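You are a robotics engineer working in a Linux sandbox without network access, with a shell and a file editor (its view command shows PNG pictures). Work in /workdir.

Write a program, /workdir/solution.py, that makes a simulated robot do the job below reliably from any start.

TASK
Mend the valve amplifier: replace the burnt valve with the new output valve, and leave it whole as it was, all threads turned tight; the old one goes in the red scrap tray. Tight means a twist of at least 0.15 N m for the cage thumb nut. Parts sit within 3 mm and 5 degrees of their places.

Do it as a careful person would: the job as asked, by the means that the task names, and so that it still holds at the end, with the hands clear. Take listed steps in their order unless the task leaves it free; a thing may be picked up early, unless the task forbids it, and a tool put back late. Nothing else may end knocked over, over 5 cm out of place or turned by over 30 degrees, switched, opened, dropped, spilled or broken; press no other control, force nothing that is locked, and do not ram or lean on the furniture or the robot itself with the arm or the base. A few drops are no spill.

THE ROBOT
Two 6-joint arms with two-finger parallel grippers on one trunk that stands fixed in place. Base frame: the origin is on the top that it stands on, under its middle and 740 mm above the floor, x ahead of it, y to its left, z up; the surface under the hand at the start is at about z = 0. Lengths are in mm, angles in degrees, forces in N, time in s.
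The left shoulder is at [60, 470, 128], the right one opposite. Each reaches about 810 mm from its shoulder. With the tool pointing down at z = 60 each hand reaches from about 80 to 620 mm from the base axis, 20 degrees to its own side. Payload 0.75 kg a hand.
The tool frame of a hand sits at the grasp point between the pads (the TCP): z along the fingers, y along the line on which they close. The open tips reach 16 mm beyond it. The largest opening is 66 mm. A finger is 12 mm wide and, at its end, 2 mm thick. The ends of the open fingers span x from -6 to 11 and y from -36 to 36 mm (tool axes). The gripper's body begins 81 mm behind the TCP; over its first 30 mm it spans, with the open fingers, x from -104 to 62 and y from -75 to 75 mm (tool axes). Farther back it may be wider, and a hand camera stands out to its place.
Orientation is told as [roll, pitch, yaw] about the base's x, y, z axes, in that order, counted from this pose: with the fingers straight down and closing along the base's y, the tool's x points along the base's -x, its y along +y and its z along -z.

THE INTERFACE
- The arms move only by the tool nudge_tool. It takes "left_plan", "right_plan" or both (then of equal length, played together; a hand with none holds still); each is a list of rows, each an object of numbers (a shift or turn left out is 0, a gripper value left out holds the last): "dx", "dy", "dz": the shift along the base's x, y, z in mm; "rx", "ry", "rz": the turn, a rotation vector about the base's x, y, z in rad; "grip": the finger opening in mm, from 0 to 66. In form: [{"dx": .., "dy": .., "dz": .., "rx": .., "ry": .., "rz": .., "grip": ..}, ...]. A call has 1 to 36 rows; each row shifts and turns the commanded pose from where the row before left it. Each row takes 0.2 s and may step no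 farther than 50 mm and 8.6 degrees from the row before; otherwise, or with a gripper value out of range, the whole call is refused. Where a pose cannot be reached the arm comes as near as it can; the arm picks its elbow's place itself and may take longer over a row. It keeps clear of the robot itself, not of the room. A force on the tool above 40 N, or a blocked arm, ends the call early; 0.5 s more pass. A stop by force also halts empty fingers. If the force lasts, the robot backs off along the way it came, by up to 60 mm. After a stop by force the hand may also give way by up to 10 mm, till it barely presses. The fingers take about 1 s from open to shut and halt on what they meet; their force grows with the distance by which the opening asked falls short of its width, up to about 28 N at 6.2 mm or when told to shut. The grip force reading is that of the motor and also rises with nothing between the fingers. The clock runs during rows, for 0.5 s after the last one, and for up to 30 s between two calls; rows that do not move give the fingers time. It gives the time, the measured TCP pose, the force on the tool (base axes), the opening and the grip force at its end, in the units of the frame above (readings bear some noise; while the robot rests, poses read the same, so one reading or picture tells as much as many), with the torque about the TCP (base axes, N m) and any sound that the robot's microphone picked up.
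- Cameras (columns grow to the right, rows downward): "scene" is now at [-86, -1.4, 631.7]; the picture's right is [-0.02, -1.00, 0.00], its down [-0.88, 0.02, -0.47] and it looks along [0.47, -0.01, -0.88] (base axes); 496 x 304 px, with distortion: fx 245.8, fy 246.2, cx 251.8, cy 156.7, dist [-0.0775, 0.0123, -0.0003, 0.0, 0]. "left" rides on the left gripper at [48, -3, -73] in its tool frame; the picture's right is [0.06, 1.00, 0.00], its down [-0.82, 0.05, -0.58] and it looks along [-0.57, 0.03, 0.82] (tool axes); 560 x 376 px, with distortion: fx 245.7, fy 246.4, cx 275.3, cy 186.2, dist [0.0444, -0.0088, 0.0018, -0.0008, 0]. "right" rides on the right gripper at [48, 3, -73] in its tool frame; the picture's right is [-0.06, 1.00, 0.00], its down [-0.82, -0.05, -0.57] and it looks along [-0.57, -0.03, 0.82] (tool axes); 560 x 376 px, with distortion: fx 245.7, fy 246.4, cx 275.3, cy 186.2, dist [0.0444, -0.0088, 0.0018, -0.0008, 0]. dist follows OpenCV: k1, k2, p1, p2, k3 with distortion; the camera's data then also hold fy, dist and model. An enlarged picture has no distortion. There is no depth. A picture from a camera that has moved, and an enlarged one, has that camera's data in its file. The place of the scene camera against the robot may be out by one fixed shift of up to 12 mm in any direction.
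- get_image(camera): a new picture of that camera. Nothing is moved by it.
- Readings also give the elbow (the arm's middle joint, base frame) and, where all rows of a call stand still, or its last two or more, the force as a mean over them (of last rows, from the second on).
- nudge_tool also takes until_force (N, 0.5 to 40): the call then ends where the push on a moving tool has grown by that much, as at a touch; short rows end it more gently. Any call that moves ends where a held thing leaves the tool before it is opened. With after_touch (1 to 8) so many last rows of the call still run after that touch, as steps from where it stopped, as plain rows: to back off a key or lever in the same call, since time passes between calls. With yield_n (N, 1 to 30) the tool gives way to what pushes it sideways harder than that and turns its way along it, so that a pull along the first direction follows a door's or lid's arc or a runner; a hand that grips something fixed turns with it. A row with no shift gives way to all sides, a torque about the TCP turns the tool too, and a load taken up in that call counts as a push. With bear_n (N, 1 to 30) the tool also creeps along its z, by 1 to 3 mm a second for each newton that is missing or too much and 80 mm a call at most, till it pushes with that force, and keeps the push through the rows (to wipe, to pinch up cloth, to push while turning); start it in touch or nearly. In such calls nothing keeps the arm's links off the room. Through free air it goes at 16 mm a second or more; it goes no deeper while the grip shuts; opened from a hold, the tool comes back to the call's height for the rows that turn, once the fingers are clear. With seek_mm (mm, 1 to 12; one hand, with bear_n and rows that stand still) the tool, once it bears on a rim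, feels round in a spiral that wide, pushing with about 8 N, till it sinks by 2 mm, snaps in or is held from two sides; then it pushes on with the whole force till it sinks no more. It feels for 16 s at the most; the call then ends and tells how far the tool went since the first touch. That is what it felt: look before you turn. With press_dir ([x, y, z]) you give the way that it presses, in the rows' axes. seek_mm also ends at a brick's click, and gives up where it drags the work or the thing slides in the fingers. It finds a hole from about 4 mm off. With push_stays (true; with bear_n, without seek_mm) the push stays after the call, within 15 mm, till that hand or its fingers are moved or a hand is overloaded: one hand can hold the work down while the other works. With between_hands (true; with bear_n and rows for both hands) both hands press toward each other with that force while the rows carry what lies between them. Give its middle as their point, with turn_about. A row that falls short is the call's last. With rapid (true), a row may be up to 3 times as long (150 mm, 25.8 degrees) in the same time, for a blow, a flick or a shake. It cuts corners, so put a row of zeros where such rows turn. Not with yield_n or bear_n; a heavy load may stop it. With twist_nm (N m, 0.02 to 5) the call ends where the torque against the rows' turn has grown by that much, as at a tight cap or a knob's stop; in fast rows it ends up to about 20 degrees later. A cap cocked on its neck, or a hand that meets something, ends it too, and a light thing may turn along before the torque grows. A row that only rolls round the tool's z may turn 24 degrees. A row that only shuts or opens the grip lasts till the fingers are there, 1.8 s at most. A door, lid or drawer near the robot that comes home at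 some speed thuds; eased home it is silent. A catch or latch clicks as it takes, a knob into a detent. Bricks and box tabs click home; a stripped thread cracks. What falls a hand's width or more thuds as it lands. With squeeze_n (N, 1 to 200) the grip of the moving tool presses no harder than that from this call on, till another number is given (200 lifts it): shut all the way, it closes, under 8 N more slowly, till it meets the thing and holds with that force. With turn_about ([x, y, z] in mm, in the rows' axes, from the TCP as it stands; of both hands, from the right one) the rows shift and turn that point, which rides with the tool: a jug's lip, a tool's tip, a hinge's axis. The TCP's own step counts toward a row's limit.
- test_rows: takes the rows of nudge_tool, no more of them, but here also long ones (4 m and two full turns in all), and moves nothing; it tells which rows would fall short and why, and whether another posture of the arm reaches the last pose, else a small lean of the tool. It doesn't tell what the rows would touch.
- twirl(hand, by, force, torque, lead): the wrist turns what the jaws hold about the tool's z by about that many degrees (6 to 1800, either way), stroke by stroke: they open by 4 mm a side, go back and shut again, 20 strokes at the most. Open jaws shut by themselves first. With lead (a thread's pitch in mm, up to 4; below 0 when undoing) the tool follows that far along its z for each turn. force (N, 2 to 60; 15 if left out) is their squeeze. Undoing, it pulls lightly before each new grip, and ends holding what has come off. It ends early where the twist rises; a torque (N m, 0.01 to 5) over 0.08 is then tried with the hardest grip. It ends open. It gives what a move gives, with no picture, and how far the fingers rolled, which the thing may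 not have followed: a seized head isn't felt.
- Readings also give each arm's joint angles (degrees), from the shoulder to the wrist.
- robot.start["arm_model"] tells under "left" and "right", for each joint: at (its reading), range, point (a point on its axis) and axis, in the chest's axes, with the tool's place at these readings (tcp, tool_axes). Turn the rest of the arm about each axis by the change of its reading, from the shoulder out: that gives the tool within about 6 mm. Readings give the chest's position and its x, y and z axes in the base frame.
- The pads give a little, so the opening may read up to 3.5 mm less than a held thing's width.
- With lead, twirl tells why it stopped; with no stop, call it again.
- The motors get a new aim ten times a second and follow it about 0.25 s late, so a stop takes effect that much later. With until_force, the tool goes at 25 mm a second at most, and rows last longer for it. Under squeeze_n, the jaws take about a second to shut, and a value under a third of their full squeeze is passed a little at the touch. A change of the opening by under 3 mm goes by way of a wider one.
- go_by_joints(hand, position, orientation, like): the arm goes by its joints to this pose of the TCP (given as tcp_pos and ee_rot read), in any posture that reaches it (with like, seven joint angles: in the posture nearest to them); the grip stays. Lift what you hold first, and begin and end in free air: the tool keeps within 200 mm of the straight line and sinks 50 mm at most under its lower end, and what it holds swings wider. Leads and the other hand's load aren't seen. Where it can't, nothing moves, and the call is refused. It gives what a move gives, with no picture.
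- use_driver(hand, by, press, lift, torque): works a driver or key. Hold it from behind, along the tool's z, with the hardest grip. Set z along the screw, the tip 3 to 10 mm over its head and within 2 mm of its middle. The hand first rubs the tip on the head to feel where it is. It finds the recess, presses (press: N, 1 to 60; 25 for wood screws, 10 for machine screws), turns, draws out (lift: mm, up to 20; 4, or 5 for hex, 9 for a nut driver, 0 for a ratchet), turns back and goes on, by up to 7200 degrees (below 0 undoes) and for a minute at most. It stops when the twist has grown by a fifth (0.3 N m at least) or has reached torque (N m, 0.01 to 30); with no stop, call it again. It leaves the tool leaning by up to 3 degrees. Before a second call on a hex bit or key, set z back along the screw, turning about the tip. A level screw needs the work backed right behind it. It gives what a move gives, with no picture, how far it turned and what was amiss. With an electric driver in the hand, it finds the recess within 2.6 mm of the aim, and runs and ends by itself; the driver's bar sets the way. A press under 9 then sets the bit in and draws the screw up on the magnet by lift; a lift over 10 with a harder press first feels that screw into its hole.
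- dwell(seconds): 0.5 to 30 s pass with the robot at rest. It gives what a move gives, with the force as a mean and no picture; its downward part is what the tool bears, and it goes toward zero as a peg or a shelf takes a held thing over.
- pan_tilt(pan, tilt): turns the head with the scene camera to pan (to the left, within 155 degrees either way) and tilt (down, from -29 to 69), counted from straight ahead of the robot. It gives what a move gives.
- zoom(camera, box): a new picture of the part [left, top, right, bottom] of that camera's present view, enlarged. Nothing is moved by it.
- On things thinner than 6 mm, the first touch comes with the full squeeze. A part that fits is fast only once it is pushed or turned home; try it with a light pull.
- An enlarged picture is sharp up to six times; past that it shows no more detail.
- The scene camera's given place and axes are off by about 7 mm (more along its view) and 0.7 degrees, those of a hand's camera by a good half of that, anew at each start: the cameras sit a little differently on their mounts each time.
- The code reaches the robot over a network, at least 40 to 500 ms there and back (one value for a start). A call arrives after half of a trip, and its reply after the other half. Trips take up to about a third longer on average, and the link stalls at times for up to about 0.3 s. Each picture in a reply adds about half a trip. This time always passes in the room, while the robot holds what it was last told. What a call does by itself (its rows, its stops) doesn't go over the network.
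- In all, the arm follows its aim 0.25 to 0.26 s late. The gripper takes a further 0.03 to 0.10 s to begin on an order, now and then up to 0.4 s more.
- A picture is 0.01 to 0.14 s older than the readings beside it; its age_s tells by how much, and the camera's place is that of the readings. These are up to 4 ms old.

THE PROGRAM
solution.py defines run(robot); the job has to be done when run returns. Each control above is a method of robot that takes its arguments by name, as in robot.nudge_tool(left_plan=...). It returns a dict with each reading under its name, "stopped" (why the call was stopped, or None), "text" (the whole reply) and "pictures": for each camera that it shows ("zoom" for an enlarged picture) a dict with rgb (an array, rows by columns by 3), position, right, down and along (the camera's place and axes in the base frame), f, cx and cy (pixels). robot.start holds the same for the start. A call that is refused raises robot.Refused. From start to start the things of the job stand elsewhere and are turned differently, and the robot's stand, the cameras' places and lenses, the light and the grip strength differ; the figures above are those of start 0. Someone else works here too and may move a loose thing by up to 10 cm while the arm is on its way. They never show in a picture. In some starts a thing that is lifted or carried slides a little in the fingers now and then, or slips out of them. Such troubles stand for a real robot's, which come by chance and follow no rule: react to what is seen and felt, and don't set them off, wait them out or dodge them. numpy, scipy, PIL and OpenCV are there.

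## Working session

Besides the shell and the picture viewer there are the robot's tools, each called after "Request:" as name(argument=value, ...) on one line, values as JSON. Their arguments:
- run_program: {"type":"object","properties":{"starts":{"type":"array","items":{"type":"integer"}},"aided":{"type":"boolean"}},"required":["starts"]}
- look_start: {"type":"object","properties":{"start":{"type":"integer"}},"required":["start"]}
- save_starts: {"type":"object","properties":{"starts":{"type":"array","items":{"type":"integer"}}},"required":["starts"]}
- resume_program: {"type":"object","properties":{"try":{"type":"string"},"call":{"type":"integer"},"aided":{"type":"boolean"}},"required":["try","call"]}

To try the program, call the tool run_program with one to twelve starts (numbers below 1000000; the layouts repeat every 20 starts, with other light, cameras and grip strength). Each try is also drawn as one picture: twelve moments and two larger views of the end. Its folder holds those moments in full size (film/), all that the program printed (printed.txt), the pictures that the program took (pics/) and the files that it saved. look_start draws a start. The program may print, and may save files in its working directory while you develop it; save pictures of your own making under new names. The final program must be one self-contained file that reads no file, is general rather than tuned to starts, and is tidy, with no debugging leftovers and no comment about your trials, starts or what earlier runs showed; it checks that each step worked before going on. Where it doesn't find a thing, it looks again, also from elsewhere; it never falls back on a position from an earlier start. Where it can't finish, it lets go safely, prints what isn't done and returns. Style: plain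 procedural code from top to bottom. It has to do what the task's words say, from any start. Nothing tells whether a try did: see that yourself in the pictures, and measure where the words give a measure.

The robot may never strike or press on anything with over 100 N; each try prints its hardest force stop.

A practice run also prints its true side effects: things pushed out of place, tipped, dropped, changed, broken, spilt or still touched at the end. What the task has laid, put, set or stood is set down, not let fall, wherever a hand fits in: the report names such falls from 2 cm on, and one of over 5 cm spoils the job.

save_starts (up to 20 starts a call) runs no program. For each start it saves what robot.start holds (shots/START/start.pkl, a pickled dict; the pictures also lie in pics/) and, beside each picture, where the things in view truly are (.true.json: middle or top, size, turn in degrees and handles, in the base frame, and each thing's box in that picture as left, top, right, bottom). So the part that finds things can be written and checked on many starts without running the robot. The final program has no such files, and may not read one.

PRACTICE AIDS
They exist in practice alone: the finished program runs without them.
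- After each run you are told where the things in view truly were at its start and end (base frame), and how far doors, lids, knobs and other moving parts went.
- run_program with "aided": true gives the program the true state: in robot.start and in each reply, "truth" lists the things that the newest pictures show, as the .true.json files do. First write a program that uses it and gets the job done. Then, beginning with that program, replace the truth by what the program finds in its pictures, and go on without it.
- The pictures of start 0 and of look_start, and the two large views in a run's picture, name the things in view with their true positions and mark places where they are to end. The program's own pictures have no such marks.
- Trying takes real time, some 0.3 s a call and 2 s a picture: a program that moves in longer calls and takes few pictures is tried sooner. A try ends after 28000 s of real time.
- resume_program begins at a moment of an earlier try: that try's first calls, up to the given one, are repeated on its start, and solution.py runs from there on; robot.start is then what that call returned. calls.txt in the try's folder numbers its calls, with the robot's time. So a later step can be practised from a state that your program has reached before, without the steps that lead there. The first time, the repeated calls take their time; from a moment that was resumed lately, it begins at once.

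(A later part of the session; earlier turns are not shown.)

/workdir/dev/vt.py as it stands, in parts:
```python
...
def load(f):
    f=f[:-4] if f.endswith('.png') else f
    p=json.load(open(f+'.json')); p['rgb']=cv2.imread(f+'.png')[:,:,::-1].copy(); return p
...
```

```bash
cd /workdir; cut -c1-230 runs/023_start0/dbg.txt | head -150; python3 -c "
import json
for t in json.load(open('shots/18/pics/000_scene.true.json')): print(t)
" 2>&1 | cut -c1-300 | head -30; ls shots/18 shots/18/pics
```

```text
[206] cage at [ 84. 384.   0.] score 0.88 n 278 x [-0.16 -0.04 -0.05] [0.3  0.1  0.06]
[206] travel left 0 [[65.0, 332.0, 150.0]] ends [140.7   38.98]
[208] bearing left score 0.73 n 186 x [ 0.07 -0.18 -0.16] [0.04 0.02 0.04]
[208] sight cage score 0.78 n 163 x [ 0.23 -1.78 -0.33] [-0.58  0.08 -0.24]
[209] settled left 1 0.71 [ 0.09  0.59 -0.2  -0.31 -0.15  0.48]
[210] bearing left score 0.66 n 153 x [ 0.05 -0.11 -0.06] [-0.01  0.02  0.02]
[210] sight cage score 0.85 n 161 x [-0.07  0.16  0.24] [0.1  0.07 0.  ]
[211] settled left 1 0.56 [ 0.45 -0.23  0.22 -0.14 -0.06  0.18]
[212] settled left 0 0.88 [-0.48 -0.68 -0.24 -0.16 -0.12  0.1 ]
[213] shut left t 497.70 [ 64.98 331.63  92.42] tilt [-0.12  0.27] yaw -90.3 F [3.2, -1.2, 3.4] T [-0.05, -0.02, -0.14] gap 53.50 gf 28.40 q6 -73.50
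[215] hold cage score 0.85 n 149 x [ 0.01  0.03 -0.  ] [-0.05 -0.19 -0.02]
[215] travel left 25 [[-5.0, 262.0, 253.0], [-0.0, 0.0, 253.0]] ends [14.12 26.3 ]
[217] bearing left score 0.88 n 51 x [-0.07  0.34 -0.12] [ 0.07 -0.04  0.  ]
[217] hold cage score 0.83 n 149 x [-0.04  0.01  4.31] [0.13 0.6  0.07]
[217] settled left 0 1.11 [-0.49  0.33 -1.5  -0.47 -0.01 -0.24]
[219] bearing left score 0.73 n 84 x [0.1  0.26 0.37] [0.04 0.03 0.01]
[219] hold cage score 0.77 n 149 x [-0.08  0.01  0.04] [-0.02  0.05 -0.02]
[225] settled left 5 0.77 [-0.62 -0.1  -0.16 -0.    0.08 -0.  ]
[228] touched left -3 [ 0.07 -0.18 -0.27  0.3   0.18  0.13] [0.0, -3.6, 3.9]
[229] hold cage score 0.81 n 149 x [-0.07  0.    0.03] [-0.    0.16 -0.02]
[229] [[   0.65  121.79   56.  ]
 [  -0.05 -122.21   56.5 ]] [([0.0, 0.0, 104.0], -90.0, 0)]
[232] travel left 0 [[26.0, 301.0, 260.0]] ends [ 16.44 136.13]
[235] left nut at [-28. 216.   0.] score 0.64 n 98 x [ 0.04 -0.96  0.06] [-0.08 -0.09 -0.  ]
[235] travel left 0 [[-32.0, 210.0, 74.0]] ends [138.55  25.82]
[237] bearing left score 0.71 n 129 x [ 0.7  -0.09  1.04] [-0.08 -0.07 -0.02]
[237] sight left nut score 0.68 n 81 x [ 0.97 -1.22 -2.59] [0.02 0.   0.  ]
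[238] settled left 1 0.71 [ 0.22 -0.55  0.25 -0.02 -0.03 -0.34]
[239] bearing left score 0.64 n 99 x [-0.    0.35  0.48] [-0.04  0.01 -0.05]
[239] sight left nut score 0.68 n 81 x [ 0.05 -1.62 -1.76] [ 0.01  0.05 -0.  ]
[242] settled left 3 0.44 [ 0.29  0.3   0.35  0.06 -0.04 -0.01]
[243] settled left 0 0.85 [ 0.69 -0.36  0.82 -0.25 -0.09  0.11]
[244] shut left t 553.80 [-32.19 206.95  18.02] tilt [0.12 0.27] yaw -89.8 F [-1.4, -1.9, 5.5] T [0.12, -0.01, 0.04] gap 22.50 gf 27.80 q6 -39.40
[246] hold left nut score 0.85 n 42 x [0.23 0.14 1.18] [ 0.11  2.72 -0.01]
[246] travel left 6 [[-33.0, 208.0, 104.0], [0.0, 121.0, 104.0]] ends [ 8.77 14.09]
[248] bearing left score 0.77 n 140 x [-0.2   0.06 -0.41] [-0.1  -0.05 -0.13]
[248] hold left nut score 0.61 n 42 x [ 0.76  0.1  -1.92] [ 0.04 -0.08 -0.  ]
[251] settled left 3 0.41 [-0.33  0.24 -0.28 -0.01  0.01 -0.11]
[252] bearing left score 0.76 n 120 x [-0.04 -0.13  0.02] [-0.03 -0.04 -0.02]
[252] hold left nut score 0.66 n 41 x [ 0.46 -0.06 -1.  ] [-0.02 -0.04  0.  ]
[258] settled left 5 0.88 [ 0.37  0.72 -0.09  0.22 -0.02  0.07]
[258] [([0.0, 121.0, 82.0], -72.0, 3), ([-69.0, -182.0, 10.0], 7.0, 0)]
[260] touched left 3 [-0.12  0.21 -5.05  0.07  0.08  0.09] [-0.2, 0.0, 9.0]
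[261] first turn left t 580.90 [ -1.1  119.92  83.42] tilt [-2.4 -0.3] yaw -111.1 F [0.7, -1.3, 9.4] T [0.06, 0.19, 0.15] gap 22.50 gf 28.10 q6 -57.40
[261] [([0.0, 122.0, 73.0], -116.0, 0), ([-69.0, -182.0, 10.0], 7.0, 0)]
[262] pulled left t 582.70 [ -1.22 119.81  83.51] tilt [-2.27 -0.25] yaw -111.2 F [-0.3, 0.2, -24.9] T [-0.21, -0.05, 0.0] gap 22.50 gf 27.90 q6 -57.50
[264] strokes 6.0 left t 591.80 [ -0.48 121.56  89.  ] tilt [-0.14 -0.08] yaw -111.5 F [-2.8, 2.4, 0.7] T [-0.18, 0.15, 0.12] gap 22.50 gf 28.10 q6 -56.90
[266] travel left 0 [[26.0, 301.0, 260.0]] ends [ 18.6  136.13]
[269] right nut at [ -64. -184.    0.] score 0.62 n 92 x [0.57 0.07 0.05] [ 0.14  0.04 -0.  ]
[269] travel right 3 [[7.0, -339.0, 262.0], [-69.0, -181.0, 74.0]] ends [147.14  17.44]
[271] bearing right score 0.73 n 85 x [-0.53 -0.32 -0.47] [-0.07 -0.03 -0.06]
[271] sight right nut score 0.64 n 80 x [ 2.01  1.64 -1.65] [-0.01 -0.09 -0.  ]
[272] settled right 1 1.18 [ 0.43  1.06  1.05 -0.09  0.19 -0.13]
[273] bearing right score 0.51 n 48 x [0.16 0.03 0.01] [-0.01 -0.01 -0.02]
[273] sight right nut score 0.56 n 80 x [-0.09  0.8  -1.06] [ 0.05 -0.01  0.  ]
[275] settled right 2 0.59 [-0.54 -0.06  0.69  0.06  0.17 -0.15]
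[276] settled right 0 0.52 [-0.23 -0.41  0.13 -0.11  0.13  0.07]
[277] shut right t 615.30 [ -67.48 -178.6    20.2 ] tilt [ 0.18 -0.09] yaw 89.8 F [0.6, 1.1, 5.6] T [-0.04, 0.01, -0.02] gap 22.90 gf 28.10 q6 -21.40
[279] hold right nut score 0.79 n 42 x [ 1.82 -0.02 -4.31] [-0.03  2.27 -0.  ]
[279] travel right 5 [[-67.0, -179.0, 99.0], [-1.0, -119.0, 99.0]] ends [15.25 11.34]
[281] bearing right score 0.73 n 78 x [-0.21  0.95 -0.47] [-0.02  0.03  0.01]
[281] hold right nut score 0.75 n 43 x [ 0.61 -0.05 -0.98] [-0.08  0.77  0.  ]
[284] settled right 3 0.35 [ 0.07  0.32 -0.33  0.03 -0.04  0.08]
[285] bearing right score 0.68 n 69 x [-0.03  0.11  0.02] [-0.03 -0.    0.01]
[285] hold right nut score 0.78 n 44 x [-0.06 -0.06 -0.15] [-0.04 -0.53  0.  ]
[285] settled right 0 0.27 [-0.03  0.32 -0.3  -0.49 -0.2   0.18]
[285] [([0.0, 122.0, 73.0], 121.0, 0), ([-1.0, -121.0, 78.0], 30.0, 3)]
[287] touched right 3 [ -0.39  -1.09 -11.54  -0.87   0.41  -0.07] [-1.0, -0.2, 14.7]
[288] first turn right t 634.10 [   1.63 -119.23   85.14] tilt [2.96 0.28] yaw 68.4 F [0.6, -2.8, 8.4] T [0.1, -0.08, 0.12] gap 22.90 gf 28.30 q6 -6.80
[288] [([0.0, 122.0, 73.0], 121.0, 0), ([0.0, -122.0, 74.0], -13.0, 6)]
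[289] pulled right t 635.80 [   3.16 -116.52   94.43] tilt [ 3.49 -0.01] yaw 68.5 F [0.7, 0.1, -4.5] T [0.11, -0.03, -0.08] gap 22.90 gf 28.00 q6 -6.90
[291] bearing right score 0.72 n 68 x [ 0.01 -0.12 -0.03] [-0.04  0.01 -0.  ]
[291] hold right nut score 0.70 n 47 x [-0.13  0.08  0.99] [ 0.    3.02 -0.01]
[294] settled right 3 0.31 [-0.26  0.14  0.14  0.12 -0.06 -0.12]
[294] [([0.0, 122.0, 73.0], 121.0, 0), ([0.0, -121.0, 79.0], 31.0, 3)]
[296] touched right 3 [-0.21  0.27 -8.51 -0.17  0.15 -0.07] [-1.7, -2.4, 10.2]
[297] first turn right t 649.20 [   1.61 -119.4    84.6 ] tilt [5.43 1.27] yaw 68.6 F [0.5, -1.3, 5.6] T [0.15, -0.06, 0.05] gap 22.90 gf 28.10 q6 -8.90
[297] [([0.0, 122.0, 73.0], 121.0, 0), ([0.0, -122.0, 74.0], -13.0, 7)]
[298] pulled right t 651.00 [   2.67 -116.4    94.99] tilt [6.41 1.02] yaw 68.6 F [-0.4, 1.8, -4.7] T [-0.02, -0.08, -0.01] gap 22.90 gf 28.10 q6 -8.90
[300] bearing right score 0.73 n 73 x [-0.03  0.02 -0.11] [-0.01 -0.    0.01]
[300] hold right nut score 0.73 n 45 x [0.21 0.01 0.22] [ 0.04  1.8  -0.01]
[302] settled right 2 0.40 [ 0.37  0.18 -0.63 -0.34  0.14  0.1 ]
[302] [([0.0, 122.0, 73.0], 121.0, 0), ([0.0, -122.0, 80.0], 31.0, 3)]
[304] touched right 3 [ 0.03  0.21 -7.73 -0.37  0.24  0.15] [-5.2, -8.3, 4.1]
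[305] first turn right t 664.20 [   1.16 -120.58   83.72] tilt [7.03 1.58] yaw 69.1 F [2.3, 4.5, 5.3] T [-0.16, -0.26, 0.19] gap 22.90 gf 27.90 q6 -10.40
[305] [([0.0, 122.0, 73.0], 121.0, 0), ([0.0, -122.0, 73.0], -11.0, 0)]
[306] pulled right t 665.90 [   0.96 -120.38   83.62] tilt [7.04 1.58] yaw 69.0 F [-2.0, -2.2, -23.5] T [0.15, -0.21, 0.01] gap 22.90 gf 27.60 q6 -10.40
[308] strokes 6.0 right t 676.40 [   0.62 -120.29   90.44] tilt [ 0.35 -0.44] yaw 68.6 F [-2.3, -3.6, -0.6] T [0.07, -0.11, 0.13] gap 22.90 gf 27.90 q6 -5.50
[310] travel left 0 [[-0.0, 121.0, 147.0]] ends [140.22  30.35]
[312] bearing left score 0.65 n 253 x [ 0.7   0.01 -0.64] [ 0.03  0.14 -0.  ]
[315] settled left 3 0.54 [ 0.05  0.48  0.67 -0.09  0.18  0.18]
[316] bearing left score 0.58 n 198 x [ 0.14 -0.    0.29] [-0.05  0.05 -0.07]
[316] settled left 0 0.47 [ 0.09  0.38 -0.89 -0.11  0.22  0.19]
[317] settled left 0 0.58 [-0.22 -0.47  0.19 -0.1   0.01 -0.12]
[317] travel right 0 [[-0.0, -121.0, 147.0]] ends [15.7  30.36]
[319] bearing right score 0.68 n 233 x [0.39 0.2  0.58] [ 0.07  0.11 -0.03]
[321] settled right 2 0.31 [-0.11  0.03 -1.4  -0.17  0.07  0.06]
[322] bearing right score 0.64 n 184 x [ 0.02 -0.15  0.27] [0.01 0.03 0.03]
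[323] settled right 1 0.43 [-0.31 -0.04 -1.37 -0.16  0.08  0.1 ]
[324] settled right 0 0.31 [-0.03  0.23 -0.66 -0.05  0.04 -0.14]
[325] strokes 5.7 left t 709.80 [ -0.71 121.92  85.56] tilt [0.36 0.19] yaw -111.9 F [1.0, -2.0, 0.3] T [0.05, -0.15, 0.07] gap 22.70 gf 27.90 q6 -57.40
[325] strokes 5.7 right t 709.80 [   0.01 -120.68   87.1 ] tilt [ 0.   -0.06] yaw 68.7 F [-0.2, -0.4, 1.3] T [-0.06, -0.11, 0.14] gap 22.20 gf 27.90 q6 -5.90
[325] [([0.0, 122.0, 73.0], -8.0, 0), ([0.0, -122.0, 73.0], 88.0, 0)]
[326] strokes 5.3 left t 718.70 [ -0.97 120.61  85.91] tilt [0.05 0.23] yaw -111.8 F [-1.3, -0.4, 0.8] T [0.06, -0.1, 0.1] gap 22.70 gf 28.00 q6 -57.40
[326] strokes 5.3 right t 718.70 [   0.01 -121.08   86.78] tilt [-0.1 -0. ] yaw 68.3 F [-1.6, -2.9, 0.1] T [0.01, -0.07, 0.16] gap 22.50 gf 28.70 q6 -5.50
[326] [([0.0, 122.0, 72.0], -136.0, 0), ([0.0, -122.0, 72.0], -43.0, 0)]
[327] strokes 5.0 left t 727.10 [ -1.17 120.33  86.  ] tilt [0.02 0.15] yaw -111.5 F [-2.6, 1.1, 0.3] T [-0.21, -0.16, 0.1] gap 22.30 gf 27.40 q6 -57.00
[327] strokes 5.0 right t 727.10 [   0.32 -120.48   86.4 ] tilt [ 0.   -0.06] yaw 68.7 F [-1.9, -4.0, 0.0] T [0.1, -0.11, 0.13] gap 22.60 gf 27.90 q6 -5.90
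[327] [([0.0, 122.0, 72.0], 95.0, 0), ([0.0, -122.0, 72.0], -172.0, 0)]
[328] strokes 4.6 left t 735.90 [ -0.89 121.01  86.2 ] tilt [0.17 0.27] yaw -111.9 F [-3.2, 1.9, -1.2] T [-0.04, -0.32, 0.04] gap 22.30 gf 28.20 q6 -57.40
[328] strokes 4.6 right t 735.90 [   0.42 -120.19   86.  ] tilt [ 0.05 -0.17] yaw 68.4 F [0.6, 1.5, 0.4] T [-0.12, 0.08, 0.11] gap 22.60 gf 27.80 q6 -5.50
[328] [([0.0, 122.0, 72.0], -32.0, 0), ([0.0, -122.0, 72.0], 59.0, 0)]
[329] strokes 4.3 left t 744.80 [ -1.07 120.52  86.11] tilt [0.05 0.23] yaw -111.8 F [-2.1, -0.6, -1.3] T [-0.03, -0.17, 0.13] gap 22.30 gf 28.70 q6 -57.40
[329] strokes 4.3 right t 744.80 [   0.33 -119.79   85.52] tilt [ 0.1 -0.1] yaw 68.8 F [-0.9, -2.8, -0.2] T [-0.05, -0.18, 0.12] gap 22.60 gf 27.80 q6 -5.90
[329] [([0.0, 122.0, 71.0], -160.0, 0), ([0.0, -122.0, 71.0], -74.0, 0)]
[330] strokes 3.9 left t 753.00 [ -1.54 120.01  85.84] tilt [-0.17  0.22] yaw -111.8 F [-0.4, -2.5, 0.8] T [0.0, -0.04, 0.17] gap 22.70 gf 27.90 q6 -57.30
[330] strokes 3.9 right t 753.00 [   0.23 -120.08   85.11] tilt [0.04 0.01] yaw 68.9 F [-0.2, 0.7, 0.5] T [-0.18, -0.08, 0.15] gap 22.50 gf 28.00 q6 -6.10
[330] [([0.0, 122.0, 71.0], 75.0, 0), ([0.0, -122.0, 71.0], 161.0, 0)]
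[331] strokes 3.6 left t 761.40 [ -1.44 120.11  85.73] tilt [-0.18  0.22] yaw -111.9 F [-2.4, -0.2, 0.9] T [-0.17, -0.28, 0.09] gap 22.20 gf 27.60 q6 -57.50
[331] strokes 3.6 right t 761.40 [   0.23 -120.68   84.69] tilt [-0.06  0.06] yaw 68.7 F [-0.8, -2.0, 0.0] T [0.1, -0.13, 0.07] gap 22.50 gf 27.90 q6 -5.90
[331] [([0.0, 122.0, 71.0], -50.0, 0), ([0.0, -122.0, 71.0], 33.0, 0)]
[332] strokes 3.2 left t 769.90 [ -1.62 119.81  85.34] tilt [-0.3   0.17] yaw -111.6 F [-2.0, 0.7, 2.1] T [-0.14, -0.07, 0.11] gap 22.70 gf 28.20 q6 -57.20
[332] strokes 3.2 right t 769.90 [   0.54 -120.09   84.12] tilt [ 0.09 -0.09] yaw 68.3 F [0.6, 0.6, -0.4] T [0.01, 0.02, 0.11] gap 22.50 gf 28.10 q6 -5.60
[332] [([0.0, 122.0, 70.0], -179.0, 0), ([0.0, -122.0, 70.0], -99.0, 0)]
[333] strokes 2.9 left t 778.40 [ -1.24 120.22  85.02] tilt [-0.09  0.17] yaw -111.8 F [-2.3, 2.5, -0.2] T [-0.15, -0.19, 0.1] gap 22.40 gf 28.10 q6 -57.40
[333] strokes 2.9 right t 778.40 [   0.22 -120.79   83.78] tilt [-0.1  -0.02] yaw 68.4 F [0.1, 1.1, 0.1] T [-0.14, 0.02, 0.1] gap 22.40 gf 28.40 q6 -5.70
[333] [([0.0, 122.0, 70.0], 52.0, 0), ([0.0, -122.0, 70.0], 130.0, 0)]
[334] strokes 2.5 left t 787.00 [ -1.34 119.92  84.62] tilt [-0.08  0.18] yaw -111.7 F [-1.6, -0.6, 2.4] T [-0.07, -0.16, 0.06] gap 22.40 gf 27.80 q6 -57.30
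[334] strokes 2.5 right t 787.00 [   0.14 -120.88   83.59] tilt [-0.12  0.19] yaw 68.5 F [-0.4, 0.0, 0.9] T [0.0, 0.13, 0.09] gap 22.90 gf 27.20 q6 -5.90
[334] [([0.0, 122.0, 70.0], -74.0, 0), ([0.0, -122.0, 69.0], 0.0, 0)]
[335] strokes 2.2 left t 795.80 [ -1.22 120.01  84.33] tilt [-0.17  0.21] yaw -111.7 F [-2.1, -0.4, 2.5] T [-0.09, -0.06, 0.14] gap 22.70 gf 27.50 q6 -57.30
[335] strokes 2.2 right t 795.80 [   0.33 -120.49   83.3 ] tilt [-0.   -0.07] yaw 68.6 F [-2.1, -2.6, 0.3] T [0.04, -0.07, 0.15] gap 22.30 gf 28.00 q6 -5.90
[335] [([0.0, 122.0, 69.0], 158.0, 0), ([0.0, -122.0, 69.0], -131.0, 0)]
[336] strokes 1.8 left t 804.20 [ -1.13 120.22  84.01] tilt [-0.08  0.17] yaw -111.8 F [-2.7, 1.5, 1.1] T [-0.05, -0.19, 0.11] gap 22.40 gf 28.00 q6 -57.40
[336] strokes 1.8 right t 804.20 [  -0.06 -120.98   83.49] tilt [-0.12  0.2 ] yaw 68.3 F [-2.1, -2.0, -0.2] T [0.03, 0.04, 0.12] gap 22.50 gf 28.00 q6 -5.70
[336] [([0.0, 122.0, 69.0], 31.0, 0), ([0.0, -122.0, 69.0], 101.0, 0)]
[337] strokes 1.5 left t 813.10 [ -1.41 119.91  83.23] tilt [-0.17  0.21] yaw -111.7 F [-3.4, 1.8, -0.4] T [-0.25, -0.08, 0.14] gap 22.40 gf 28.10 q6 -57.30
[337] strokes 1.5 right t 813.10 [   0.15 -120.58   83.22] tilt [0.07 0.11] yaw 68.6 F [-1.6, -2.7, 0.3] T [0.12, 0.04, 0.15] gap 22.50 gf 27.70 q6 -6.00
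[337] [([0.0, 122.0, 68.0], -96.0, 0), ([0.0, -122.0, 68.0], -29.0, 0)]
[338] strokes 1.1 left t 821.80 [ -1.34 120.33  83.2 ] tilt [0.01 0.12] yaw -111.9 F [-3.8, 2.8, -0.3] T [-0.15, -0.32, 0.07] gap 22.50 gf 27.70 q6 -57.50
[338] strokes 1.1 right t 821.80 [   0.54 -120.4    82.52] tilt [ 0.09 -0.11] yaw 68.6 F [0.2, 1.0, -0.5] T [-0.04, -0.02, 0.1] gap 22.40 gf 28.00 q6 -5.80
[338] [([0.0, 122.0, 68.0], 136.0, 0), ([0.0, -122.0, 68.0], -161.0, 0)]
[339] strokes 0.8 left t 830.40 [ -1.42 120.11  82.72] tilt [-0.04  0.25] yaw -111.9 F [-2.6, 0.7, 0.8] T [-0.08, -0.31, 0.05] gap 22.50 gf 28.50 q6 -57.60
[339] strokes 0.8 right t 830.40 [   0.54 -120.     82.23] tilt [ 0.19 -0.15] yaw 68.8 F [-1.4, -3.4, -0.4] T [0.09, -0.17, 0.14] gap 22.70 gf 27.70 q6 -6.00
[339] [([0.0, 122.0, 68.0], 8.0, 0), ([0.0, -122.0, 68.0], 70.0, 0)]
[340] strokes 0.4 left t 833.80 [ -1.51 119.63  82.21] tilt [-0.07  0.17] yaw -111.8 F [-1.8, 0.6, 2.1] T [-0.01, -0.22, 0.12] gap 22.50 gf 27.90 q6 -57.30
[340] strokes 0.4 right t 833.80 [   0.43 -120.2    82.02] tilt [ 0.09 -0.12] yaw 68.8 F [1.0, 2.6, 0.3] T [-0.14, -0.02, 0.22] gap 22.70 gf 28.00 q6 -6.00
[340] [([0.0, 122.0, 68.0], -35.0, 0), ([0.0, -122.0, 68.0], 26.0, 0)]
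[341] strokes 0.3 left t 837.30 [ -1.51 119.82  82.01] tilt [-0.07  0.17] yaw -111.7 F [-3.3, 0.7, 4.6] T [-0.08, -0.27, 0.19] gap 22.50 gf 28.10 q6 -57.30
[341] strokes 0.3 right t 837.30 [   0.32 -120.5    82.1 ] tilt [ 0.01 -0.11] yaw 69.2 F [-0.2, -1.3, -0.2] T [-0.09, 0.02, 0.38] gap 22.50 gf 27.80 q6 -6.40
time_s
things
shots/18:
pics
start.pkl

shots/18/pics:
000_left.json
000_left.png
000_left.true.json
000_right.json
000_right.png
000_right.true.json
000_scene.json
000_scene.png
000_scene.true.json
```

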